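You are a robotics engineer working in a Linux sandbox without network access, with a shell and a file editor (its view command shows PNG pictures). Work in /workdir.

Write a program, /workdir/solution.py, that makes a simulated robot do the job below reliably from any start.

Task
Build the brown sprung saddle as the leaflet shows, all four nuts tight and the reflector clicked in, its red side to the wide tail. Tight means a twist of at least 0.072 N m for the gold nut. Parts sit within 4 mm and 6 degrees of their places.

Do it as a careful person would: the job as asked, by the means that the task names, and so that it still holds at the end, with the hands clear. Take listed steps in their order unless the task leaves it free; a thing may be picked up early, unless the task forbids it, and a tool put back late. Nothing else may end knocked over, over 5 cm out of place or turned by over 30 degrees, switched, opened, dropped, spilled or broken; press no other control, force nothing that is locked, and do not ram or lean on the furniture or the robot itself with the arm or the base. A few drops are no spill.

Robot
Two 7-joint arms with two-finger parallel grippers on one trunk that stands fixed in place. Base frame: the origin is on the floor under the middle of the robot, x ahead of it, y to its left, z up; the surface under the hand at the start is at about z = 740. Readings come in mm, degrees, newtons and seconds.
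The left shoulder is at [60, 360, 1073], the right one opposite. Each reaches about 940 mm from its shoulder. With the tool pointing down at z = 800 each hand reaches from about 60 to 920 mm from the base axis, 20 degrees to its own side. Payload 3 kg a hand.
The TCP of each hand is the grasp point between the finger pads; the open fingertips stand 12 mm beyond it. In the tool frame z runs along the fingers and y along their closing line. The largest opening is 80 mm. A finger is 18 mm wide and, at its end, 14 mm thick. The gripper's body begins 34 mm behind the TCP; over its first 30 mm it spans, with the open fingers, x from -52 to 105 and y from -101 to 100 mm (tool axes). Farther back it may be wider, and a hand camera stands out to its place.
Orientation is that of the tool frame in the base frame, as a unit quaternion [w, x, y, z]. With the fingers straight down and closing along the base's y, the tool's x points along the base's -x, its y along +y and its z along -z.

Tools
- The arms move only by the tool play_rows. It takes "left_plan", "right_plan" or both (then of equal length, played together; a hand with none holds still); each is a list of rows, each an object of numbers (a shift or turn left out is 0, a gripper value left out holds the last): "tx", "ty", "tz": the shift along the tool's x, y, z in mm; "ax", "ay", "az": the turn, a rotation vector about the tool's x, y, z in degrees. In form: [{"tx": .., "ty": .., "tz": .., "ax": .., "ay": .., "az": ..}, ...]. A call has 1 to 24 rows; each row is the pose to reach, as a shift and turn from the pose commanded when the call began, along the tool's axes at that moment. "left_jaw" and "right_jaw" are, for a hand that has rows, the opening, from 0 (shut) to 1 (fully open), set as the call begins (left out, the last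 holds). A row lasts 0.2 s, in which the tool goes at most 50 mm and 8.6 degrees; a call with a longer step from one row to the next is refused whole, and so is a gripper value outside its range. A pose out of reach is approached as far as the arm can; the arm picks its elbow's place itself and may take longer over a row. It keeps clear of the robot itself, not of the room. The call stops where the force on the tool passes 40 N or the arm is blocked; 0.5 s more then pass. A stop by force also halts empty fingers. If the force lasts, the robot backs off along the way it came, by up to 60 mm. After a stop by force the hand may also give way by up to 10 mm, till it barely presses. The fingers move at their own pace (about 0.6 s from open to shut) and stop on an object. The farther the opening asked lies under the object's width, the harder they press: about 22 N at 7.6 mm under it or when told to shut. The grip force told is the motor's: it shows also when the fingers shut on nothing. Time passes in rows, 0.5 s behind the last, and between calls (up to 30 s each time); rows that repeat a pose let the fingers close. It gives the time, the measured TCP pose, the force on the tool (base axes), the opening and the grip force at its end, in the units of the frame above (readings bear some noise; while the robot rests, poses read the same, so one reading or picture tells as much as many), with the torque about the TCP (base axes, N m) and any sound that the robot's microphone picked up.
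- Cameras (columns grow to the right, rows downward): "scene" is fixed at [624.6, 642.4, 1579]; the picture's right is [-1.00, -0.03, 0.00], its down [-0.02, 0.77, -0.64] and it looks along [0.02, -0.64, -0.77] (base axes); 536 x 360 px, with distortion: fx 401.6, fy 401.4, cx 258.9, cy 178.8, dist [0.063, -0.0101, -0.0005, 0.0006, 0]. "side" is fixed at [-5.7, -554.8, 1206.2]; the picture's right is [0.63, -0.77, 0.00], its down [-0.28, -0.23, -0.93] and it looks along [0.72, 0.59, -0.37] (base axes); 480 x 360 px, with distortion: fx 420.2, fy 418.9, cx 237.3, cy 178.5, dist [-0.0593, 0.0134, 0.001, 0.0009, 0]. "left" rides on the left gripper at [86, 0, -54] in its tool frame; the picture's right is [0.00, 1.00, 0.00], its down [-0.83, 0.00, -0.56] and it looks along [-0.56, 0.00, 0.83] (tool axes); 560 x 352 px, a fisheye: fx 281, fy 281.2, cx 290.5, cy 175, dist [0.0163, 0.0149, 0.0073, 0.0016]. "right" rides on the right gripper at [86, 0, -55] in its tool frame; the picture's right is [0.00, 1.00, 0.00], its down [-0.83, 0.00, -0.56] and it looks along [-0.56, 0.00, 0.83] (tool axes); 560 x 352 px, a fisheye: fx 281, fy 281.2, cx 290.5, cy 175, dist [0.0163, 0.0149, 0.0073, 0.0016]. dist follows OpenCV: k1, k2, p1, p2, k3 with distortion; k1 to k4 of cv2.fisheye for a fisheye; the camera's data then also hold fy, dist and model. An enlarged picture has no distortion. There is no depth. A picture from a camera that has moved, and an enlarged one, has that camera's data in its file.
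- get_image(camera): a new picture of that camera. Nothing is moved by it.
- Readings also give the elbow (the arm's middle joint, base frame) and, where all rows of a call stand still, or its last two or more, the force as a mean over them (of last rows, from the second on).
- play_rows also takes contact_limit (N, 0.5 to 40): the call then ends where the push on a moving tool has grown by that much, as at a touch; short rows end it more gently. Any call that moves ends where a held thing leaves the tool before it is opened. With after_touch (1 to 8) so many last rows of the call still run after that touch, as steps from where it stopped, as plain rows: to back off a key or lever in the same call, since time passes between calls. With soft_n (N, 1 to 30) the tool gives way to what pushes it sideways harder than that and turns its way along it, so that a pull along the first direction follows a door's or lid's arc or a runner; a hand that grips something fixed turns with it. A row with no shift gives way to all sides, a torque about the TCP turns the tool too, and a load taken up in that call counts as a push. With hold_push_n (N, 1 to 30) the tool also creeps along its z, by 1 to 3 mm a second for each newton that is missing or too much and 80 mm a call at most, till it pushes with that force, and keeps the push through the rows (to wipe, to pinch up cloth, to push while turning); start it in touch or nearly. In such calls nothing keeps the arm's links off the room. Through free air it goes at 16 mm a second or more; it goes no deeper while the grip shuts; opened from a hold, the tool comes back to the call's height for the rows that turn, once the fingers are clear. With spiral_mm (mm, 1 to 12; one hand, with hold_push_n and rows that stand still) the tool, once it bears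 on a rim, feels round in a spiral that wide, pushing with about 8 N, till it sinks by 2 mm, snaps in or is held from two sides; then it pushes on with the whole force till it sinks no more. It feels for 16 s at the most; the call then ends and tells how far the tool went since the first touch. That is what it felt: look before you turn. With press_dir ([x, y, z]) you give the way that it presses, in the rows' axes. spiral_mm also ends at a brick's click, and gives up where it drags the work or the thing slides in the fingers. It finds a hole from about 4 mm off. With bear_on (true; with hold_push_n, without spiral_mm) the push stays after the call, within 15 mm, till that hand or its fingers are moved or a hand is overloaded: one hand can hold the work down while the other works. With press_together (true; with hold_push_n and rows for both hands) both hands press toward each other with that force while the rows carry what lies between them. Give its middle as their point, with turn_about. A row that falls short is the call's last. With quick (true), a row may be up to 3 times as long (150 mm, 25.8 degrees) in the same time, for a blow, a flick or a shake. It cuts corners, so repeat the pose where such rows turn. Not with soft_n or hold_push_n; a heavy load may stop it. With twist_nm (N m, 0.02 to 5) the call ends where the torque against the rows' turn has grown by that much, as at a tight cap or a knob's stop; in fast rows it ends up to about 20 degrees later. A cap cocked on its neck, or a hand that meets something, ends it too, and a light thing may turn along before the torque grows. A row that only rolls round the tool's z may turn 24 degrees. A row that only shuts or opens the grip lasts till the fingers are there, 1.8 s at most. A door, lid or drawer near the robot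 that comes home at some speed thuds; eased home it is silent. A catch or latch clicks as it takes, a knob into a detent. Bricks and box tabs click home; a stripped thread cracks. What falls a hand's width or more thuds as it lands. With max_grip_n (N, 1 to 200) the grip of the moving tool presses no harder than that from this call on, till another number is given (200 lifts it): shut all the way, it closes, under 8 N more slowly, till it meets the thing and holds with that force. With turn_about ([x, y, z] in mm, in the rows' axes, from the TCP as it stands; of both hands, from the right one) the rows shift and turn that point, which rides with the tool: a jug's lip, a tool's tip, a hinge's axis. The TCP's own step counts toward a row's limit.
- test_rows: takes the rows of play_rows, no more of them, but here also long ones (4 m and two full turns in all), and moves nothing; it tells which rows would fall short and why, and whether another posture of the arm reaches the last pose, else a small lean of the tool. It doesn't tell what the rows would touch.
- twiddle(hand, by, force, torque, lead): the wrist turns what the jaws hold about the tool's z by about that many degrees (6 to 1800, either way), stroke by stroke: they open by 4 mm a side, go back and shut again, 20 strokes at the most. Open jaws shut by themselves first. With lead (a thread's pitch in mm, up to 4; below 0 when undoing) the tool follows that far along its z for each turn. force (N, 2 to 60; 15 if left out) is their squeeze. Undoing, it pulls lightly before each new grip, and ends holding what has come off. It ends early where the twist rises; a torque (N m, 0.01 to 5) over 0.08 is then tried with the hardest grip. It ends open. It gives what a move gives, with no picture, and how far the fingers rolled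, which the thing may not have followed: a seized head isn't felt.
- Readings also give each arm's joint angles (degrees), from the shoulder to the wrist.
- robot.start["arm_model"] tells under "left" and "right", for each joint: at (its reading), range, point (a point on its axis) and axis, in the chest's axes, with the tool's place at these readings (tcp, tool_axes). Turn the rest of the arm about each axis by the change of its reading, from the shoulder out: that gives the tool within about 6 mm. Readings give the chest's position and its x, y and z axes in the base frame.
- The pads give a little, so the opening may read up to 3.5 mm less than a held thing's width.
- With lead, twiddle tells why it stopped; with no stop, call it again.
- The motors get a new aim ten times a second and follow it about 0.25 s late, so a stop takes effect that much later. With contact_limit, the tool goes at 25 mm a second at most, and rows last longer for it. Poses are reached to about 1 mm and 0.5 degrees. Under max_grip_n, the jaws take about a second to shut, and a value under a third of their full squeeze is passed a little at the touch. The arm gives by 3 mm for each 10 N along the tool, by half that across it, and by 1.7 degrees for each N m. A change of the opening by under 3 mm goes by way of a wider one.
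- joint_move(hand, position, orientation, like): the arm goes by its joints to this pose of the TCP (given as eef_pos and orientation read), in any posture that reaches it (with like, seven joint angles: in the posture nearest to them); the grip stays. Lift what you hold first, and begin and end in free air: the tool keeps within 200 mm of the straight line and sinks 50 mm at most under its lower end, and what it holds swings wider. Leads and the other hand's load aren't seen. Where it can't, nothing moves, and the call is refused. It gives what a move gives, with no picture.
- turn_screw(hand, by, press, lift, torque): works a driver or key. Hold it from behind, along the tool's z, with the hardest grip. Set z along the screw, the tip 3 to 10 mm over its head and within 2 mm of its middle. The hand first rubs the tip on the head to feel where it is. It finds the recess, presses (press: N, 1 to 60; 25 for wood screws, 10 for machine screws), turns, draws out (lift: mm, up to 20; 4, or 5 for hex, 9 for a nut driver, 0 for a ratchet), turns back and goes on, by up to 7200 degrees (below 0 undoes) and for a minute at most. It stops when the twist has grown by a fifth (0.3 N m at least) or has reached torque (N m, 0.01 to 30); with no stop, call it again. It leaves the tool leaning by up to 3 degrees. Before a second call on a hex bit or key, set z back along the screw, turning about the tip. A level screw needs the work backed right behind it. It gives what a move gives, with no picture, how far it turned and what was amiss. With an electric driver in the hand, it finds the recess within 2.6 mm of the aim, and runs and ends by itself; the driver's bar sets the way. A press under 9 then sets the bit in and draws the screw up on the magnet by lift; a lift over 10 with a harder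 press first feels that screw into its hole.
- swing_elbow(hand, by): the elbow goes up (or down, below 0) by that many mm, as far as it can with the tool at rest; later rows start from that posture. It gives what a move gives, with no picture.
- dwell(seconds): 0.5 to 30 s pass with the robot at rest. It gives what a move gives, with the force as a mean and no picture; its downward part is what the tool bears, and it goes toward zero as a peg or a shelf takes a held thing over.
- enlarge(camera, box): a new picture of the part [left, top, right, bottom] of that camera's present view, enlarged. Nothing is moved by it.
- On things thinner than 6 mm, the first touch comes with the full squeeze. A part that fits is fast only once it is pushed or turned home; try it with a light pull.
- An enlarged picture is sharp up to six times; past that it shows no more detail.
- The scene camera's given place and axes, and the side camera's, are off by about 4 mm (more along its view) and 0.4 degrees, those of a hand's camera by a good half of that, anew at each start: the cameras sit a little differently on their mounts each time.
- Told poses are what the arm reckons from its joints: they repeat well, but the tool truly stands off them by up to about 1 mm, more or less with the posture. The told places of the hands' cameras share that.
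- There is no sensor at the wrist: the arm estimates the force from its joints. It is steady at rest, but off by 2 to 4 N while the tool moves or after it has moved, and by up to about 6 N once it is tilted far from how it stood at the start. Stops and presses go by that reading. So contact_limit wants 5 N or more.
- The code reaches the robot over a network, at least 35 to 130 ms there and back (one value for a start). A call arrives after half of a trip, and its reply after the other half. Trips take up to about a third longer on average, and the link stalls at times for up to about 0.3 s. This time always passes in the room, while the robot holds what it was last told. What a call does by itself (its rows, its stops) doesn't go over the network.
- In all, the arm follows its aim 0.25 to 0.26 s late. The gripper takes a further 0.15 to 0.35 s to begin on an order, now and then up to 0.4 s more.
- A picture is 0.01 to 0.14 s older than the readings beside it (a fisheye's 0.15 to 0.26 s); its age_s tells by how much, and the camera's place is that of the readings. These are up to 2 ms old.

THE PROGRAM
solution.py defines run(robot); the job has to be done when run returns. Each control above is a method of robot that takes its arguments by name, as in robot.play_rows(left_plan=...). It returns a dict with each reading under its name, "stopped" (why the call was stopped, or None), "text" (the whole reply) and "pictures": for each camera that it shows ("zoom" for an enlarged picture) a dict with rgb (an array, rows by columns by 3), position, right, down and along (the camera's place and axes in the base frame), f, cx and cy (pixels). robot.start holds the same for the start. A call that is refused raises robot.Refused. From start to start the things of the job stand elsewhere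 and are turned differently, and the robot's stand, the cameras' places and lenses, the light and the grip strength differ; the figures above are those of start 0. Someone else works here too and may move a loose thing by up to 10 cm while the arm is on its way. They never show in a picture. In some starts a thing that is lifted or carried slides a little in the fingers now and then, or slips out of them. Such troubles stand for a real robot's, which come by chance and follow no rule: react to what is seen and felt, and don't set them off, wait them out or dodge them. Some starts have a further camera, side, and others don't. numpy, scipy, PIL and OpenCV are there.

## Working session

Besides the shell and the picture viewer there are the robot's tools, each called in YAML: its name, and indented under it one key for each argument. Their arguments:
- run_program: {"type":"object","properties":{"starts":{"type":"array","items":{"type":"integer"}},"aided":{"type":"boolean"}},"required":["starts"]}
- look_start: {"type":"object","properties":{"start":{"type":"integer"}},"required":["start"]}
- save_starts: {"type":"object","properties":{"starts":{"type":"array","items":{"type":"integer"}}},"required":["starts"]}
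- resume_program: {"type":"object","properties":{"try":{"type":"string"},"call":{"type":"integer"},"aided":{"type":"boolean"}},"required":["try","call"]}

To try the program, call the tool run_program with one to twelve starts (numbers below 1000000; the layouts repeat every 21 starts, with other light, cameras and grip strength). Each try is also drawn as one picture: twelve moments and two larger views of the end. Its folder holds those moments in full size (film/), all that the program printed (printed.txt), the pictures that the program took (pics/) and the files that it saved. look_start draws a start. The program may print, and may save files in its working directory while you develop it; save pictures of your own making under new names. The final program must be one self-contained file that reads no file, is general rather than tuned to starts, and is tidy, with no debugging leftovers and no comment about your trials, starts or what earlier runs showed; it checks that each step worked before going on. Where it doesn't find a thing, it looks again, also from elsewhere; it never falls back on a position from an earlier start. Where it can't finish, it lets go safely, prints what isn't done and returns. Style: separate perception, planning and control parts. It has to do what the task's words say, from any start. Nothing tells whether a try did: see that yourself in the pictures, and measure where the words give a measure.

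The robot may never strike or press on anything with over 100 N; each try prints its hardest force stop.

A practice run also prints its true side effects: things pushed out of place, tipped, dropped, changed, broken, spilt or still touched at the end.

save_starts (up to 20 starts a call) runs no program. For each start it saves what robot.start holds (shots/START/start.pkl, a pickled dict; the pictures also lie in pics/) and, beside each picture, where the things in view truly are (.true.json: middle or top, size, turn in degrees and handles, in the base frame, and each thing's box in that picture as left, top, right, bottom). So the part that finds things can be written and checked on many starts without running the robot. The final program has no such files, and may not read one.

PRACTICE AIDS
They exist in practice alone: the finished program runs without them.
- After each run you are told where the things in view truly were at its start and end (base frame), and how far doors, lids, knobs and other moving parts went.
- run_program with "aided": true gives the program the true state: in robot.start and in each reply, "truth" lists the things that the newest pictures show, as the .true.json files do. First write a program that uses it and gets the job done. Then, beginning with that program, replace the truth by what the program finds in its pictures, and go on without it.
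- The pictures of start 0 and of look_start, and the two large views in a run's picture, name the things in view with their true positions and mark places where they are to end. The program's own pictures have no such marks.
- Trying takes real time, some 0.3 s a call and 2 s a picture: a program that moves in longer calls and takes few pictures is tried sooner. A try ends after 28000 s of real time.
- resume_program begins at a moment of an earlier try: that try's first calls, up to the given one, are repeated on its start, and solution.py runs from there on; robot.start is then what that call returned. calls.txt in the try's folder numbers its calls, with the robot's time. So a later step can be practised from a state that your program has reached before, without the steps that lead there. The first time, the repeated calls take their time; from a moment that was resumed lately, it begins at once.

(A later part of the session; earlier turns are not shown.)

```bash
cd /workdir; cat src/00_head.py src/20_view.py src/40_arm.py
```

```text
"""Builds the sprung saddle: springs, caps, rail frame, nuts and reflector, in the leaflet's order.

The file has four parts: the shapes of the things, perception, planning and control.
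Lengths are in mm and angles in degrees; poses are 4 x 4 matrices in the robot's base frame.
"""
import functools
import itertools

import cv2
import numpy as np
from scipy.spatial import ConvexHull
from scipy.spatial.transform import Rotation

UP = np.array([0.0, 0.0, 1.0])
DOWN = np.diag([-1.0, 1.0, -1.0, 1.0])  # a tool that points down and closes along y


def unit(v):
    v = np.asarray(v, float)
    return v / np.maximum(np.linalg.norm(v, axis=-1, keepdims=True), 1e-9)


def pose(at=(0, 0, 0), turn=(0, 0, 0)):
    """The pose at a place, turned by a rotation vector or a rotation matrix."""
    T = np.eye(4)
    T[:3, :3] = turn if np.ndim(turn) == 2 else Rotation.from_rotvec(turn, degrees=True).as_matrix()
    T[:3, 3] = at
    return T


def spin(degrees):
    return pose(turn=(0, 0, degrees))


def tipped(degrees):
    return pose(turn=(0, degrees, 0))


def inverse(T):
    return np.linalg.inv(T)


def carry(T, points):
    """Points given in the frame T, expressed in T's parent frame."""
    return np.asarray(points, float) @ T[:3, :3].T + T[:3, 3]


def shifted(T, by):
    return pose(by) @ T


def rotvec(T):
    return Rotation.from_matrix(T[:3, :3]).as_rotvec(degrees=True)


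def angle(a, b):
    return float(np.degrees(np.arccos(np.clip(unit(a) @ unit(b), -1, 1))))


def heading(v):
    return float(np.degrees(np.arctan2(v[1], v[0])))


def wrapped(degrees, period=360.0):
    return (degrees + period / 2) % period - period / 2


def distance(A, B):
    return float(np.linalg.norm(A[:3, 3] - B[:3, 3]))


def twist_between(A, B):
    return float(np.linalg.norm(rotvec(inverse(A) @ B)))


def swing(a, b):
    """The smallest turn that brings direction a onto direction b."""
    axis = np.cross(a, b)
    if np.linalg.norm(axis) < 1e-9:
        axis = np.cross(a, [0.6, 0.8, 0.1])
    return pose(turn=unit(axis) * angle(a, b))


# ======================================================================================================================
# Perception
# ======================================================================================================================

class Lens:
    """A camera at one place: maps between points and pixels."""

    def __init__(self, frame, picture):
        self.frame = frame  # its axes are right, down and along
        self.eye = frame[:3, 3]
        self.f = np.array([picture["f"], picture.get("fy", picture["f"])])
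        self.centre = np.array([picture["cx"], picture["cy"]]) - 0.5
        self.model, self.dist = picture.get("model"), picture.get("dist")
        self.size = np.array(picture["rgb"].shape[1::-1])

    def pixels(self, points):
        local = (np.atleast_2d(points) - self.eye) @ self.frame[:3, :3]
        k = self.dist
        if self.model == "fisheye":
            r = np.maximum(np.hypot(local[:, 0], local[:, 1]), 1e-9)
            a = np.arctan2(r, local[:, 2])
            flat = local[:, :2] * (a * np.polyval([k[3], k[2], k[1], k[0], 1], a * a) / r)[:, None]
        else:
            flat = local[:, :2] / np.maximum(local[:, 2:], 1e-3)
            if self.model is not None:
                r2 = np.minimum((flat ** 2).sum(1, keepdims=True), 2.0)
                flat = flat * (1 + k[0] * r2 + k[1] * r2 ** 2)
        return flat * self.f + self.centre

    def covers(self, pixels, margin=2):
        return ((pixels >= margin) & (pixels <= self.size - 1 - margin)).all(-1)


class View(Lens):
    """A picture with its camera, and with the shapes that are known to stand in the way."""

    def __init__(self, frame, picture, screens=()):
        super().__init__(frame, picture)
        self.picture, self.rgb, self.screens = picture, picture["rgb"], list(screens)
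        self._blurred = {}

    def moved(self, T):
        """The same view, told in another frame."""
        view = View(T @ self.frame, self.picture, [(shape, T @ at) for shape, at in self.screens])
        view._blurred = self._blurred
        return view

    def sees(self, points, screens=()):
        seen = self.covers(self.pixels(points))
        for shape, at in self.screens + list(screens):
            back = inverse(at)
            seen[seen] = ~shape.hides(carry(back, points[seen]), carry(back, self.eye))
        return seen

    def sample(self, pixels, blur):
        """The colours at a two-dimensional array of pixels."""
        blur = round(2 ** (round(2 * np.log2(blur)) / 2), 2)
        if blur not in self._blurred:
            self._blurred[blur] = cv2.GaussianBlur(self.rgb.astype(np.float32), (0, 0), blur)
        return cv2.remap(self._blurred[blur], pixels.astype(np.float32), None, cv2.INTER_LINEAR,
                         borderMode=cv2.BORDER_REPLICATE)


def yellowness(rgb):
    warm = np.minimum(rgb[..., 0], rgb[..., 1])
    return (warm - rgb[..., 2]) / (warm + rgb[..., 2] + 20.0)


def redness(rgb):
    cool = np.maximum(rgb[..., 1], rgb[..., 2])
    return (rgb[..., 0] - cool) / (rgb[..., 0] + cool + 20.0)


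class EdgeScan:
    """The edges that one view shows along short lines across a shape's contour."""

    HALF = 20  # samples to each side

    def __init__(self, shape, at, view, reach, screens):
        points, tangents, normals, kinds = shape.contour(carry(inverse(at), view.eye))
        points, tangents, normals = carry(at, points), tangents @ at[:3, :3].T, normals @ at[:3, :3].T
        seen = view.sees(points, screens) if len(points) else np.zeros(0, bool)
        points, tangents, normals, kinds = points[seen], tangents[seen], normals[seen], kinds[seen]
        self.count = len(points)
        if not self.count:
            return
        self.pixels = pixels = view.pixels(points)
        run = unit(view.pixels(points + 0.1 * tangents) - pixels)
        out = (view.pixels(points + 0.1 * normals) - pixels) / 0.1
        across = run[:, ::-1] * [1, -1]
        scale = (across * out).sum(1)
        self.across = across = across * np.sign(scale)[:, None]
        self.scale = np.maximum(np.abs(scale), 1e-3)
        self.step = max(reach * np.median(self.scale) / self.HALF, 0.6)
        self.slopes = np.c_[normals, np.radians(np.cross(points - at[:3, 3], normals))]  # mm outward per mm or degree
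        self.strength, self.offset = self._edges(view, pixels, run, across, kinds, shape.spacing)

    def _edges(self, view, pixels, run, across, kinds, spacing):
        """For each sample of each line: how clear an edge peaks there, and its exact offset in mm."""
        steps = np.arange(-self.HALF - 2, self.HALF + 3)
        lines = pixels[:, None] + across[:, None] * (steps * self.step)[:, None]
        blur = max(0.7 * self.step, 0.8)
        aside = run[:, None] * np.clip(0.35 * spacing * np.median(self.scale), 1.0, 4.0)
        strips = [view.sample(lines + k * aside, blur) for k in (-1, 0, 1)]
        rgb = sum(strips) / 3
        gain = 1.25 * np.hypot(blur, 1.0) / self.step

        def rise(values):
            return (values[:, 2:] - values[:, :-2]) * gain

        light = rise(np.log(rgb + 15))
        askew = np.abs(np.log((strips[2] + 15) / (strips[0] + 15))[:, 1:-1]).mean(2)
        askew *= gain * self.step / np.linalg.norm(aside[0, 0])
        contrast = np.choose(kinds[:, None], [np.sqrt((light ** 2).mean(2)) / 0.07, -rise(yellowness(rgb)) / 0.12,
                                              light.mean(2) / 0.12, -rise(redness(rgb)) / 0.12, -light.mean(2) / 0.07])
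        before, here, after = contrast[:, :-2], contrast[:, 1:-1], contrast[:, 2:]
        peak = (here > before) & (here >= after) & (here > 0) & view.covers(lines[:, 2:-2], 0)
        straight = np.where(kinds[:, None] == ANY, 1 / (1 + (askew[:, 1:-1] / (0.07 * np.abs(here) + 1e-6)) ** 4), 1)
        strength = peak * straight * here ** 2 / (1 + here ** 2) * (0.8 + 0.2 * np.minimum(here / 8, 1))
        fine = np.where(peak, 0.5 * (before - after) / np.minimum(before - 2 * here + after, -1e-9), 0)
        return strength, (steps[2:-2] + fine) * self.step / self.scale[:, None]

    def reward(self):
        """For each sample of each line, how much better than by chance an edge would lie there."""
        spread = np.zeros_like(self.strength)
        for k in range(-3, 4):
            spread = np.maximum(spread, np.roll(np.pad(self.strength, ((0, 0), (3, 3))), k, 1)[:, 3:-3] * np.exp(-k * k / 4))
        return np.pad(spread - spread.mean(1, keepdims=True), ((0, 0), (1, 1)))

    def nearest(self, expected, tolerance):
        """For each line, the offset of the likeliest edge near the expected one, and its weight."""
        width = np.maximum(tolerance, 0.8 / self.scale)[:, None]
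        weights = self.strength * np.exp(-0.5 * ((self.offset - expected[:, None]) / width) ** 2)
        best, rows = weights.argmax(1), np.arange(self.count)
        return self.offset[rows, best], weights[rows, best]


class Fit:
    """A pose found for a shape, with the share of its contour that the pictures bear out."""

    def __init__(self, at, support, count):
        self.at, self.support, self.count = at, support, count


def nudged(at, delta):
    return pose(at[:3, 3] + delta[:3], pose(turn=delta[3:])[:3, :3] @ at[:3, :3])


def search_shift(scans, freedom, drift):
    """The shift and turn, within about its freedom, that lays the contours best on the scans' edges."""
    random = np.random.default_rng(0)
    reward = np.vstack([scan.reward() for scan in scans]).astype(np.float32)
    slopes = np.vstack([scan.slopes * (scan.scale / scan.step)[:, None] for scan in scans]).astype(np.float32)
    chosen = random.permutation(len(reward))[:400]
    reward, slopes = reward[chosen], slopes[chosen]
    rows = np.arange(len(reward)) * reward.shape[1]
    kept, noise = np.zeros((1, 6)), random.standard_normal((1500, 6)) * freedom
    for _ in range(7):
        tries = np.vstack([kept, kept[random.integers(len(kept), size=len(noise))] + noise])
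        index = np.clip(np.rint(tries.astype(np.float32) @ slopes.T) + EdgeScan.HALF + 1, 0, reward.shape[1] - 1)
        gain = reward.ravel()[index.astype(np.int32) + rows].mean(1) - drift(tries)
        kept = tries[np.argsort(-gain)[:25]]
        noise = random.standard_normal((500, 6)) * np.abs(noise).mean(0) * 0.7
    return kept[0]


def fit_shape(shape, guess, views, freedom, reach, screens=(), tolerance=0.25):
    """Lays a shape on the edges of the views.

    freedom gives how far the guess may be off, along and about the base axes; reach is how far its contour may be off.
    """
    freedom = np.maximum(np.asarray(freedom, float), 1e-4)
    at, first_reach = guess, reach

    def scanned(width):
        return [scan for scan in (EdgeScan(shape, at, view, width, screens) for view in views) if scan.count]

    def strayed():
        return np.r_[at[:3, 3] - guess[:3, 3], rotvec(at @ inverse(guess))]

    while reach > 5 * tolerance:
        scans, so_far = scanned(reach), strayed()
        if not scans:
            return Fit(guess, 0.0, 0)
        at = nudged(at, search_shift(scans, freedom * (reach / first_reach) ** 0.7,
                                     lambda tries: 0.003 * (((tries + so_far) / freedom) ** 2).sum(1)))
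        reach /= 2.2
    for width in (2.5 * tolerance, 1.5 * tolerance, tolerance):
        scans = scanned(6 * tolerance)
        if not scans:
            return Fit(guess, 0.0, 0)
        slopes, so_far, delta = np.vstack([scan.slopes for scan in scans]), strayed(), np.zeros(6)
        for _ in range(4):
            offsets, weights = np.hstack([scan.nearest(scan.slopes @ delta, width) for scan in scans])
            weighted = slopes * weights[:, None] / (3 * tolerance) ** 2
            delta = np.linalg.solve(weighted.T @ slopes + np.diag(freedom ** -2.0),
                                    weighted.T @ offsets - so_far / freedom ** 2)
        at = nudged(at, delta)
    return Fit(at, float(weights.mean()), len(weights))


# ======================================================================================================================
# Control
# ======================================================================================================================

class Trouble(Exception):
    """A step has not gone as planned."""


def told(picture):
    """The camera's pose as the picture's data give it."""
    return pose(picture["position"], rotvec(np.c_[picture["right"], picture["down"], picture["along"]]))


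def rows_for(start, poses):
    """The poses as rows of shifts and turns from the start."""
    rows, last = [], np.zeros(3)
    for step in inverse(start) @ np.array(poses):
        turn = rotvec(step)
        last = turn - 360 * unit(turn) if turn @ last < -90 ** 2 else turn
        rows.append(dict(zip(("tx", "ty", "tz", "ax", "ay", "az"), np.round(np.r_[step[:3, 3], last], 3).tolist())))
    return rows


class Arm:
    """One arm with its gripper and its camera. Its aim is the pose that it was last sent to; at is where it reads to be."""

    def __init__(self, robot, name):
        self.robot, self.name = robot, name
        self.reach = Reach(np.add(robot.start["chest position"], robot.start["arm_model"][name]["point"][0]))
        self.camera = robot.start["pictures"][name]
        self.mount, self.held, self.parked = MOUNT, None, False
        self.aim = told(self.camera) @ inverse(MOUNT)
        self._bias = robot.start[f"{name}_eef_pos"] - self.aim[:3, 3]
        self._read(robot.start)
        self.posture, self.trail = self.joints, [self.aim]

    def _read(self, reply):
        turn = Rotation.from_quat(np.roll(reply[f"{self.name}_orientation"], -1)).as_matrix()
        self.at = pose(reply[f"{self.name}_eef_pos"] - self._bias, turn)
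        self.joints = np.array(reply[f"{self.name}_joint angles"])
        self.width, self.heard = reply[f"{self.name}_gripper_width"], reply["text"].partition("heard:")[2].split("\n")[0]

    def play(self, poses, opening=None, **limits):
        """Takes the tool through the poses, a row each; tells whether it came to the last one."""
        jaw = {} if opening is None else {f"{self.name}_jaw": float(min(opening / WIDEST, 1))}
        for first in range(0, len(poses), 24):
            some, width = poses[first:first + 24], self.width
            reply = self.robot.play_rows(**{f"{self.name}_plan": rows_for(self.aim, some)}, **jaw, **limits)
            self._read(reply)
            came = not reply["stopped"] and distance(self.at, some[-1]) < 12 and twist_between(self.at, some[-1]) < 4
            self.aim = some[-1] if came else self.at
            self.trail = (self.trail + some[:1 + np.argmin([distance(self.at, T) for T in some])])[-5:]
            if self.held and (self.width < width - 4 or self.width < 3):
                raise Slip(self)
            if not came:
                return False
        return True

    def follow(self, corners, opening=None, rest=0):
        """Goes briskly from corner to corner, and stays at the last for some rows."""
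        poses = []
        for start, goal in zip([self.aim] + corners, corners):
            poses += self.reach.path(start, goal, 45) + [goal]
        return self.play(poses + corners[-1:] * rest, opening)

    def is_wound_up(self):
        """Whether the joints that roll have drifted far from the first posture."""
        return np.abs(self.joints - self.posture)[[0, 2, 4]].max() > 100

    def unwind(self):
        """Rises, and goes by its joints to its parking place in the first posture."""
        goal = self.reach.parking
        self.follow([self.reach.pulled_in(raised(self.aim, max(0.0, goal[2, 3] - self.aim[2, 3])))])
        self._read(self.robot.joint_move(hand=self.name, position=(goal[:3, 3] + self._bias).tolist(), like=self.posture.tolist(),
                                         orientation=np.roll(Rotation.from_matrix(goal[:3, :3]).as_quat(), 1).tolist()))
        self.aim = self.at

    def ease(self, goal, force=12):
        """Goes slowly to the goal, unless it touches something."""
        return self.play(self.reach.path(self.aim, goal, 5), contact_limit=force)

    def set_jaws(self, opening):
        self.play([self.aim], opening)

    def screw(self, axis, by, step, lead=0.0, opening=None, **limits):
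        """Turns the tool clockwise about the z of the axis frame, sinking by the lead for each turn; tells how far it got."""
        start, angles = self.aim, np.linspace(0, by, int(np.ceil(abs(by) / step)) + 1)[opening is None:]
        poses = [axis @ pose((0, 0, -lead * a / 360), (0, 0, -a)) @ inverse(axis) @ start for a in angles]
        if self.play(poses, opening, **limits):
            return by
        return by / 2 + wrapped(-rotvec(self.at @ inverse(start)) @ axis[:3, 2] - by / 2)

    def look(self, points=None, box=None):
        """An enlarged view of some points, or of a box in the camera's picture."""
        size = np.array(self.camera["rgb"].shape[1::-1])
        if box is None:
            pixels = Lens(self.aim @ self.mount, self.camera).pixels(points)
            box = [pixels.min(0), pixels.max(0)]
        low, high = np.reshape(box, (2, 2))
        box = np.r_[np.clip(low, 0, size - 40), np.clip(np.maximum(high, low + 40), 40, size)]
        reply = self.robot.enlarge(camera=self.name, box=np.rint(box).astype(int).tolist())
        picture = reply["pictures"]["zoom"]
        tool = told(picture) @ inverse(MOUNT)
        off = tool @ inverse(self.aim)
        share = 0.6 if distance(tool, self.aim) < 1.2 else 1.0
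        self.aim = nudged(self.aim, share * np.r_[(tool - self.aim)[:3, 3], rotvec(off)])
        held = [(self.held.kind.bulk, tool @ self.held.at)] if self.held else []
        return View(tool @ self.mount, picture, [(hand_shape(round(self.width)), tool)] + held)

    def own(self, view):
        """One of this arm's views, told in the tool's frame."""
        return View(self.mount, view.picture, [(view.screens[0][0], pose())])

    def calibrate(self):
        """Finds how the camera sits on the hand; tells whether the open fingers showed clearly."""
        fit = find_mount([View(MOUNT, self.look(box=FINGERS_BOX).picture)])
        if fit.support > 0.7:
            self.mount = fit.at
        return fit.support > 0.7


class Slip(Trouble):
    """A part has left the fingers; that is felt a few rows late."""

    def __init__(self, arm):
        super().__init__("it has slipped out of the fingers")
        self.part, arm.held = Part(arm.held.kind, arm.trail[0] @ arm.held.at, 0.0), None
```

```bash
cd /workdir; cat src/30_plan.py
```

```text
# ======================================================================================================================
# Planning
# ======================================================================================================================

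GAPE = 12.0  # how much wider than a part the fingers open round it
CRUISE = 12.0  # the room that a travelling hand keeps under itself
NUT_GAPE, FIRST_STROKE = 22.0, 120  # the opening with which the fingers turn back round a nut; the stroke that starts it
NEVER = 1e3  # the cost of what cannot be done


def raised(T, by):
    return shifted(T, by * UP)


def screwed(degrees):
    """How a nut moves when it is turned clockwise."""
    return pose((0, 0, -PITCH * degrees / 360), (0, 0, -degrees))


def gripped(reading, width):
    """Whether the fingers read as they do when shut on something of that width."""
    return -3.5 < reading - width < 0.5


class Reach:
    """Which tool poses suit one arm."""

    LONGEST, HAND, OFFSET, TURN = 716.0, 206.8, 88.0, 145.0

    def __init__(self, shoulder):
        self.shoulder = shoulder
        self.side = np.sign(shoulder[1])
        self.parking = pose(shoulder + (340, 90 * self.side, 40)) @ DOWN

    def wrist(self, tools):
        axes = tools[..., :3, 2]
        tops = tools[..., :3, 3] - self.HAND * axes
        inward = self.shoulder - tops
        return tops + self.OFFSET * unit(inward - axes * (inward * axes).sum(-1, keepdims=True))

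    def stretch(self, tools):
        return np.linalg.norm(self.wrist(tools) - self.shoulder, axis=-1)

    def turn(self, tools):
        """The tool's turn about the vertical: the middle of the wrist's range there, and how far it is from that."""
        A, out = tools @ DOWN, self.wrist(tools) - self.shoulder
        middle = np.degrees(np.arctan2(out[..., 1], out[..., 0])) - 45 * self.side
        return middle, wrapped(np.degrees(np.arctan2(A[..., 1, 0] - A[..., 0, 1], A[..., 0, 0] + A[..., 1, 1])) - middle)

    def strain(self, tools):
        stretch, turn = self.stretch(tools), np.abs(self.turn(tools)[1])
        cost = (np.maximum(stretch - 685, 0) / 15) ** 2 + 2 * np.maximum(stretch - 711, 0) + (np.maximum(turn - 100, 0) / 35) ** 2
        return np.where((stretch > self.LONGEST) | (turn > self.TURN), NEVER, cost)

    def effort(self, start, tools):
        """The cost of turning the hand from the start to each pose."""
        return np.abs(sum(self.turn(tools)) - sum(self.turn(start))) / 120

    def pulled_in(self, tool, longest=LONGEST):
        """The pose, moved toward the shoulder as far as it takes to reach it."""
        for _ in range(3):
            inward = unit((self.shoulder - self.wrist(tool)) * (1, 1, 0))
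            tool = shifted(tool, inward * max(0.0, self.stretch(tool) - longest))
        return tool

    def path(self, start, goal, step, turn_step=8.0):
        """Poses along a straight line, turning the way that keeps the wrist within its range."""
        turns = [sum(self.turn(T)) for T in (start, goal)]
        leans = [rotvec(T @ DOWN @ spin(-turn)) for T, turn in zip((start, goal), turns)]
        swept = np.hypot(turns[1] - turns[0], np.linalg.norm(leans[1] - leans[0]))
        count = max(1, int(np.ceil(max(distance(start, goal) / step, swept / turn_step))))
        while True:
            poses = [pose(start[:3, 3] + s * (goal - start)[:3, 3], leans[0] + s * (leans[1] - leans[0]))
                     @ spin(turns[0] + s * (turns[1] - turns[0])) @ DOWN for s in np.linspace(0, 1, count + 1)]
            if all(twist_between(a, b) < turn_step + 0.3 for a, b in zip(poses, poses[1:])):
                return poses[1:]
            count += 1


def skin(corners, spacing):
    """Points over the faces of a six-sided body, given as two rectangles of four corners."""
    grid = np.reshape(corners, (2, 2, 2, 3))
    for axis in range(3):
        count = int(np.ceil(np.linalg.norm(np.diff(grid, axis=axis), axis=-1).max() / spacing)) + 1
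        grid = np.linspace(grid.take(0, axis), grid.take(1, axis), count, axis=axis)
    outer = np.ones(grid.shape[:3], bool)
    outer[1:-1, 1:-1, 1:-1] = False
    return grid[outer]


@functools.lru_cache(maxsize=None)
def hand_points(inner, outer):
    """Points on the pads, and on the rest of the hand, for fingers that sweep between two openings."""
    pad, shank = finger_blocks(inner, outer)
    pad, shank = skin(pad, 4.5), skin(shank, 9)
    return (np.vstack([pad, pad * (1, -1, 1)]),
            np.vstack([shank, shank * (1, -1, 1)] + [skin(body, 12) for body in PALM]))


def gap_under(tools, points, relief, within):
    placed = np.float32(points) @ np.float32(tools[:, :3, :3]).swapaxes(1, 2) + np.float32(tools[:, None, :3, 3])
    return (placed[..., 2] - relief.under(placed, within)).min(1)


def headroom(reach, tools, relief, inner, outer, berth=0, held=None):
    """How far each tool pose could sink before the hand, what it holds or the forearm came too near anything."""
    tools = np.reshape(tools, (-1, 4, 4))
    pads, rest = hand_points(round(inner), round(outer))
    gaps = [gap_under(tools, pads, relief, 2 + berth) - 1, gap_under(tools, rest, relief, 5 + berth) - 3]
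    if held is not None:
        gaps.append(gap_under(tools, carry(held.at, held.kind.bulk.corners()), relief, 5 + berth) - 2)
    wrists, underside = reach.wrist(tools), np.vstack([-UP, ring(0.75, -0.66, 6)])
    balls = [(tools[:, :3, 3] - back * tools[:, :3, 2], radius) for back, radius in ((150, 62), (reach.HAND, 58))]
    balls += [(wrists + length * unit(reach.shoulder - wrists), 58) for length in (0, 70, 140, 210)]
    for centres, radius in balls:
        points = centres[:, None] + radius * underside
        gaps.append((points[..., 2] - relief.under(points, 20)).min(1))
    return np.min(gaps, axis=0)


def lacking(arm, tools, relief):
    """How much higher each pose has to be for the arm to travel there."""
    return CRUISE - headroom(arm.reach, tools, relief, arm.width if arm.held else 0, WIDEST, 4, arm.held)


def aloft(arm, tool, relief, at_least=0.0):
    """The lowest pose over this one that the arm may travel to."""
    return raised(tool, max(at_least, lacking(arm, tool, relief)[0] + 0.5))


def plan_route(arm, goal, relief):
    """The corners of a free way to the goal: up as far as needed, across and down."""
    poses = np.array([arm.aim] + arm.reach.path(arm.aim, goal, 8, 4))
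    lacks = lacking(arm, poses, relief)
    if lacks.max() < 2:
        return [goal]
    level = (poses[:, 2, 3] + lacks).max() + 8
    corners = [arm.reach.pulled_in(raised(T, level - T[2, 3])) for T in (arm.aim, goal) if T[2, 3] < level]
    return corners + [goal]


def distaste(tools, shunned):
    """The cost of each tool pose for being like those that have come to nothing."""
    costs = np.zeros(len(tools))
    for failed in shunned:
        alike = np.einsum("nij,ij->n", tools[:, :3, :3], failed[:3, :3]) > 2.8
        costs += 5 * (alike & (np.linalg.norm(tools[:, :3, 3] - failed[:3, 3], axis=1) < 25))
    return costs


def pose_costs(arm, tools, widths, relief, shunned=(), steepest=0.22):
    """The cost of standing at each tool pose round a part of that width, with room to open the fingers."""
    widths = np.broadcast_to(widths, len(tools))
    costs = arm.reach.strain(tools) + arm.reach.effort(arm.aim, tools) + distaste(tools, shunned)
    costs += NEVER * ((tools[:, 2, 2] > -0.6) | (np.abs(tools[:, 2, 1]) > steepest)) + 12 * np.abs(tools[:, 2, 1])
    for width in np.unique(widths):
        left = np.flatnonzero((costs < NEVER) & (widths == width))
        for berth, cost in ((-2, NEVER), (0, 15), (2, 2.2), (4, 0.7)):
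            if len(left):
                tight = headroom(arm.reach, tools[left], relief, width + 2, width + GAPE, berth) < 0
                costs[left[tight]] += cost
                left = left[~tight]
    return costs


def setting_costs(arm, kind, place, relief):
    """For each grip of a kind, the cost of setting the part down at a place with it, or of taking it up there."""
    costs = pose_costs(arm, place @ kind.grips, kind.widths, relief)
    return np.tile(costs.reshape(kind.turns, -1).min(0), kind.turns) if kind.turns else costs


class Pick:
    """A way to pick a part up, for its seat or else for a spare place on the board."""

    def __init__(self, arm, at, tool, grip, width, cost, spare):
        self.arm, self.at, self.tool, self.grip, self.width, self.cost, self.spare = arm, at, tool, grip, width, cost, spare
        self.opening = width + twist_between(tool, at @ grip) / 4 + GAPE


def spare_places(scene, kind, relief, most=4):
    """Poses in which a part of this kind can rest on free places of the board, the roomiest first."""
    level = scene.board[2, 3] + BOARD
    room = cv2.distanceTransform((np.abs(relief.heights - level) < 3).astype(np.uint8), cv2.DIST_L2, 3)
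    places = []
    for _ in range(most):
        i, j = np.unravel_index(room.argmax(), room.shape)
        if room[i, j] > kind.radius + 12:
            places += [pose([*(relief.corner + (i, j)), level]) @ spin(turn) @ kind.rests[rest] for rest in kind.stands
                       for turn in range(0, 360, 360 if kind.turns and rest == 0 else 30)]
        cv2.circle(room, (int(j), int(i)), 90, 0, -1)
    return places


def takings(arms, part, relief, shunned, skews):
    """The arm, the part's pose, the tool's poses and their costs, for each way of going for a part."""
    kind, found = part.kind, []
    for arm, at, skew in itertools.product(arms, kind.aliases(part.at), skews):
        tools = at @ kind.grips @ pose((0, 0, 6), skew) @ pose((0, 0, -6))
        costs = pose_costs(arm, tools, kind.widths + np.linalg.norm(skew) / 4, relief, shunned, kind.steepest)
        if costs.min() < NEVER:
            found.append((arm, at, tools, costs + kind.costs + 1.5 * arm.parked + np.linalg.norm(skew) / 4))
    return found


def plan_pick(arms, scene, part, seat, shunned):
    """The cheapest way to pick the part up so that it can go on to its seat, at once or after a new grip; or None."""
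    kind, relief, round_seat = part.kind, scene.relief(part), scene.relief_for(seat)
    ways = takings(arms, part, relief, shunned, [(0, 0, 0)])
    if min((costs.min() for *_, costs in ways), default=NEVER) > 6:
        ways += takings(arms, part, relief, shunned, kind.skews)
    if not ways:
        return None

    def cheapest(onward, spare):
        picks = [Pick(arm, at, tools[k], kind.grips[k], kind.widths[k], total[k], spare) for arm, at, tools, costs in ways
                 for total in [costs + onward[arm]] for k in [total.argmin()]]
        return min(picks, key=lambda pick: pick.cost)

    seating = {arm: setting_costs(arm, kind, scene.saddle @ seat, round_seat) + kind.costs for arm in arms}
    best = cheapest(seating, None)
    for spare in spare_places(scene, kind, relief) if best.cost > 9 else ():
        there = {arm: setting_costs(arm, kind, spare, relief) for arm in arms}
        second = min((there[arm] + kind.costs + seating[arm]).min() for arm in arms)
        if second < NEVER or distance(spare, part.at) > 60:
            best = min(best, cheapest({arm: there[arm] + min(second, 40) + 3 for arm in arms}, spare), key=lambda pick: pick.cost)
    return best if best.cost < NEVER else None


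class Drag:
    """A way to slide a part along with one fingertip, which is either hooked into its bore or stands behind it."""

    def __init__(self, arm, opening, hooked, tool, shift, cost):
        self.arm, self.opening, self.hooked, self.tool, self.shift, self.cost = arm, opening, hooked, tool, shift, cost


def slides(arms, part, relief):
    """For each way in which a part can slide to where it can be gripped, the best shift and its cost."""
    place, corners = part.at[:3, 3], carry(part.at, part.kind.bulk.corners())
    ceiling = np.maximum(corners[:, 2], relief.under(corners, 2)) + 3
    for way in ring(1, 0, 12):
        ends = []
        for length in range(5, 121, 5):
            if (relief.under(corners + length * way) > ceiling).any():
                break
            if length % 30 == 0:
                fall = min(0.0, relief.under(place + length * way, 7) - relief.under(place, 7))
                there = Part(part.kind, shifted(part.at, length * way + fall * UP))
                ends += [(length * way, costs.min() + length / 40) for *_, costs in takings(arms, there, relief, (), [(0, 0, 0)])]
        if ends:
            yield min(ends, key=lambda end: end[1])


def fingertip_poses(part, way, opening, hooked, choices):
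    """Tool poses with the lowest corner of a pad in the part's bore or behind the part.

    Each choice gives the tool's turn, lean and roll, and how far behind the part and how high its corner is to be.
    """
    tools, corners = np.tile(pose(), (len(choices), 1, 1)), part.kind.bulk.corners()
    tools[:, :3, :3] = Rotation.from_euler("ZYX", choices[:, :3], degrees=True).as_matrix() @ DOWN[:3, :3]
    tips = np.c_[-np.sign(choices[:, 1:3]) * (9, opening / 2 + 14), np.full(len(choices), FINGERTIP)]
    if hooked:
        places = carry(part.at, (0, 0, corners[:, 2].max() - 2)) + way
    else:
        corners = corners @ part.at[:3, :3].T
        heights = np.minimum(corners[:, 2].min() + choices[:, 4], corners[:, 2].max() - 5)
        places = part.at[:3, 3] + np.outer((corners @ way).min() - choices[:, 3], way) + np.outer(heights, UP)
    tools[:, :3, 3] = places - np.einsum("nij,nj->ni", tools[:, :3, :3], tips)
    return tools


def best_fingertip_poses(reach, part, way, opening, hooked, relief):
    """The roomiest poses from which a fingertip can take a part along a way, and their costs."""
    random, low, high = np.random.default_rng(0), np.array([-180, -45, -40, 3, 2]), np.array([180, 45, 40, 12, 14])
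    choices = random.uniform(low, high, (20000, 5))
    for spread in (6, 3, 0):
        tools = fingertip_poses(part, way, opening, hooked, choices)
        slope = np.abs(tools[:, 2, :2]).min(1)  # a corner that sinks into the bore holds there if its steep side goes first
        holds = (tools[:, :3, 2] @ way < -0.25) & (slope > 0.15) if hooked else True
        kept = np.flatnonzero((reach.strain(tools) < NEVER) & holds)[:1000]
        if not len(kept):
            return tools[:0], np.zeros(0)
        rooms = np.array([headroom(reach, tools[kept], relief, opening, opening, berth) for berth in (-2, 2)])
        costs = (reach.strain(tools[kept]) / 3 - 2 * np.minimum(rooms[0], 2) - np.clip(rooms[1], -12, 0) / 4
                 - 15 * hooked * np.minimum(slope[kept], 0.4))
        best = np.argsort(costs)[:30]
        parents = choices[kept[best]]
        choices = np.vstack([parents, np.clip(np.tile(parents, (15, 1)) + random.normal(0, spread, (15 * len(best), 5)), low, high)])
    best = best[rooms[0, best] > -2]
    return tools[kept[best]], costs[best]


def plan_drag(arms, scene, part, shunned):
    """The best way to slide a part that no hand can grip to a place where one can, or toward it; or None."""
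    relief, shares, drags = scene.relief(part), np.linspace(0, 1, 7), []
    starts = {False: scene.relief()} | ({True: relief} if part.kind.turns and part.at[2, 2] > 0.8 else {})
    ends = sorted(slides(arms, part, relief), key=lambda end: end[1])[:5]
    for (shift, last), arm, opening, hooked in itertools.product(ends, arms, (0, WIDEST), starts):
        tools, costs = best_fingertip_poses(arm.reach, part, unit(shift), opening, hooked, starts[hooked])
        if len(tools):
            way = np.array([shifted(tools, share * shift) for share in shares])
            free = headroom(arm.reach, way, relief, opening, opening, -2).reshape(way.shape[:2]) > -2
            got = shares[np.cumprod(free & (arm.reach.strain(way) < NEVER), axis=0).sum(0) - 1]
            costs = costs + last + distaste(tools, shunned) + 20 * (1 - got)
            drags += [Drag(arm, opening, hooked, tool, share * shift, cost) for tool, share, cost in zip(tools, got, costs)
                      if np.linalg.norm(share * shift) > 14]
    return min(drags, key=lambda drag: drag.cost, default=None)


def plan_setting(arm, place, relief, any_turn, sweep=0):
    """The turn of the held part, about its axis, with which to set it down at a place; or None.

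    With a sweep, the hand is to have room for turning the part on by so many degrees.
    """
    turns = np.arange(0, 360, 10) if any_turn else np.zeros(1)
    tools = np.array([place @ spin(turn) @ inverse(arm.held.at) for turn in turns])
    each = np.minimum(pose_costs(arm, tools, arm.width + 1, relief), pose_costs(arm, raised(tools, 3), arm.width - 1, relief) + 8)
    costs = each + sum(np.minimum(np.roll(each, k), 3) / 2 for k in range(1, sweep // 10 + 1))
    return spin(turns[costs.argmin()]) if costs.min() < NEVER else None


def seating_pose(held, planned, place):
    """The tool's pose that puts the held part at a place; a round part keeps the turn that the planned pose gives it."""
    if held.kind.turns:
        now = planned @ held.at
        place = pose(place[:3, 3], (swing(now[:3, 2], place[:3, 2]) @ now)[:3, :3])
    return place @ inverse(held.at)


def hidden_share(eyes, points, relief):
    """For each eye, the share of the points that the relief hides from it."""
    rays = points + (eyes[:, None] - points) * np.linspace(0.08, 0.9, 40)[:, None, None, None]
    return (relief.under(rays) > rays[..., 2]).any(0).mean(1)


def plan_vantage(arm, target, radius, relief, shunned=()):
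    """Two poses side by side from which the hand's camera sees the target well, and their cost."""
    sideways = np.cross(unit((target - arm.reach.shoulder) * (1, 1, 0)), UP)
    options = list(itertools.product(range(0, 360, 20), (0, 15, 30), (105, 140, 180, 230), (-45, 0, 45)))
    pairs = np.array([[pose(target, lean * sideways) @ spin(turn) @ DOWN @ pose((0, aside + half, -depth))
                       for half in (-50, 50)] for turn, lean, depth, aside in options])
    costs = np.array([lean / 12 + depth / 50 + abs(aside) / 60 for _, lean, depth, aside in options])
    probes = target + np.vstack([ring(radius, 0, 6), 0 * UP])
    for tools in pairs.swapaxes(0, 1):
        costs += arm.reach.strain(tools) / 2 + arm.reach.effort(arm.aim, tools) / 2 + NEVER * (lacking(arm, tools, relief) > 0)
        costs += 6 * hidden_share((tools @ MOUNT)[:, :3, 3], probes, relief)
        for used in shunned:
            costs += 2 * (np.linalg.norm((tools @ MOUNT)[:, :3, 3] - (used @ MOUNT)[:3, 3], axis=1) < 70)
    return sorted(pairs[costs.argmin()], key=lambda tool: distance(tool, arm.aim)), costs.min()


class Strokes:
    """A run of equal strokes that turn a nut clockwise, each from the same grip."""

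    def __init__(self, arm, grip, sweep, upright, cost):
        self.arm, self.grip, self.sweep, self.upright, self.cost = arm, grip, sweep, upright, cost
        self.total = min(720, 6 * sweep)


def plan_strokes(arms, scene, nut, shunned):
    """The best strokes for a nut on its stud, with room for it to come down meanwhile; or None."""
    turns, options, relief = np.arange(0, -360, -5), [], scene.relief(nut)
    descent = np.clip(nut.at[2, 3] - NUT_SEAT, 0, 2 * PITCH)
    for arm, lean, (height, shallow) in itertools.product(arms, both_ways(7, 14, 21), ((-1.5, 0), (0, 1.2))):
        grips_ = np.array([grip_pose(turn, lean, height) for turn in turns])
        tools = scene.saddle @ nut.at @ grips_
        costs = arm.reach.strain(tools) + distaste(tools, shunned)
        costs += NEVER * (headroom(arm.reach, tools, relief, 14, NUT_GAPE) < descent)
        for first, sweep in itertools.product(range(0, len(turns), 12), (60, 120, 180)):
            worst = np.roll(costs, -first)[:sweep // 5 + 1].max()
            cost = worst + 240 / sweep + shallow + abs(lean) / 5 + 2 * arm.parked + arm.reach.effort(arm.aim, tools[first]) / 3
            options.append(Strokes(arm, grips_[first], sweep, lean == 0, cost))
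    best = min(options, key=lambda strokes: strokes.cost)
    return best if best.cost < NEVER else None


def survey_poses(reach, board, round_):
    """Poses from which one arm looks over its half of the work place; each round looks from elsewhere."""
    rounds = [[(-190, 230, 210, 0), (-60, 250, 210, 0), (70, 210, 210, 0)],
              [(120, 70, 230, 80), (110, 300, 200, 80), (-110, 320, 200, 80), (-120, 40, 230, 80)],
              [(-230, 60, 250, 0), (-150, 400, 230, 0), (60, 400, 230, 0), (130, 60, 260, 0)]]
    return [reach.pulled_in(board @ pose((x, reach.side * y, z), (0, 0, -reach.side * turn)) @ DOWN, 700)
            for x, y, z, turn in rounds[round_ % len(rounds)]]
```

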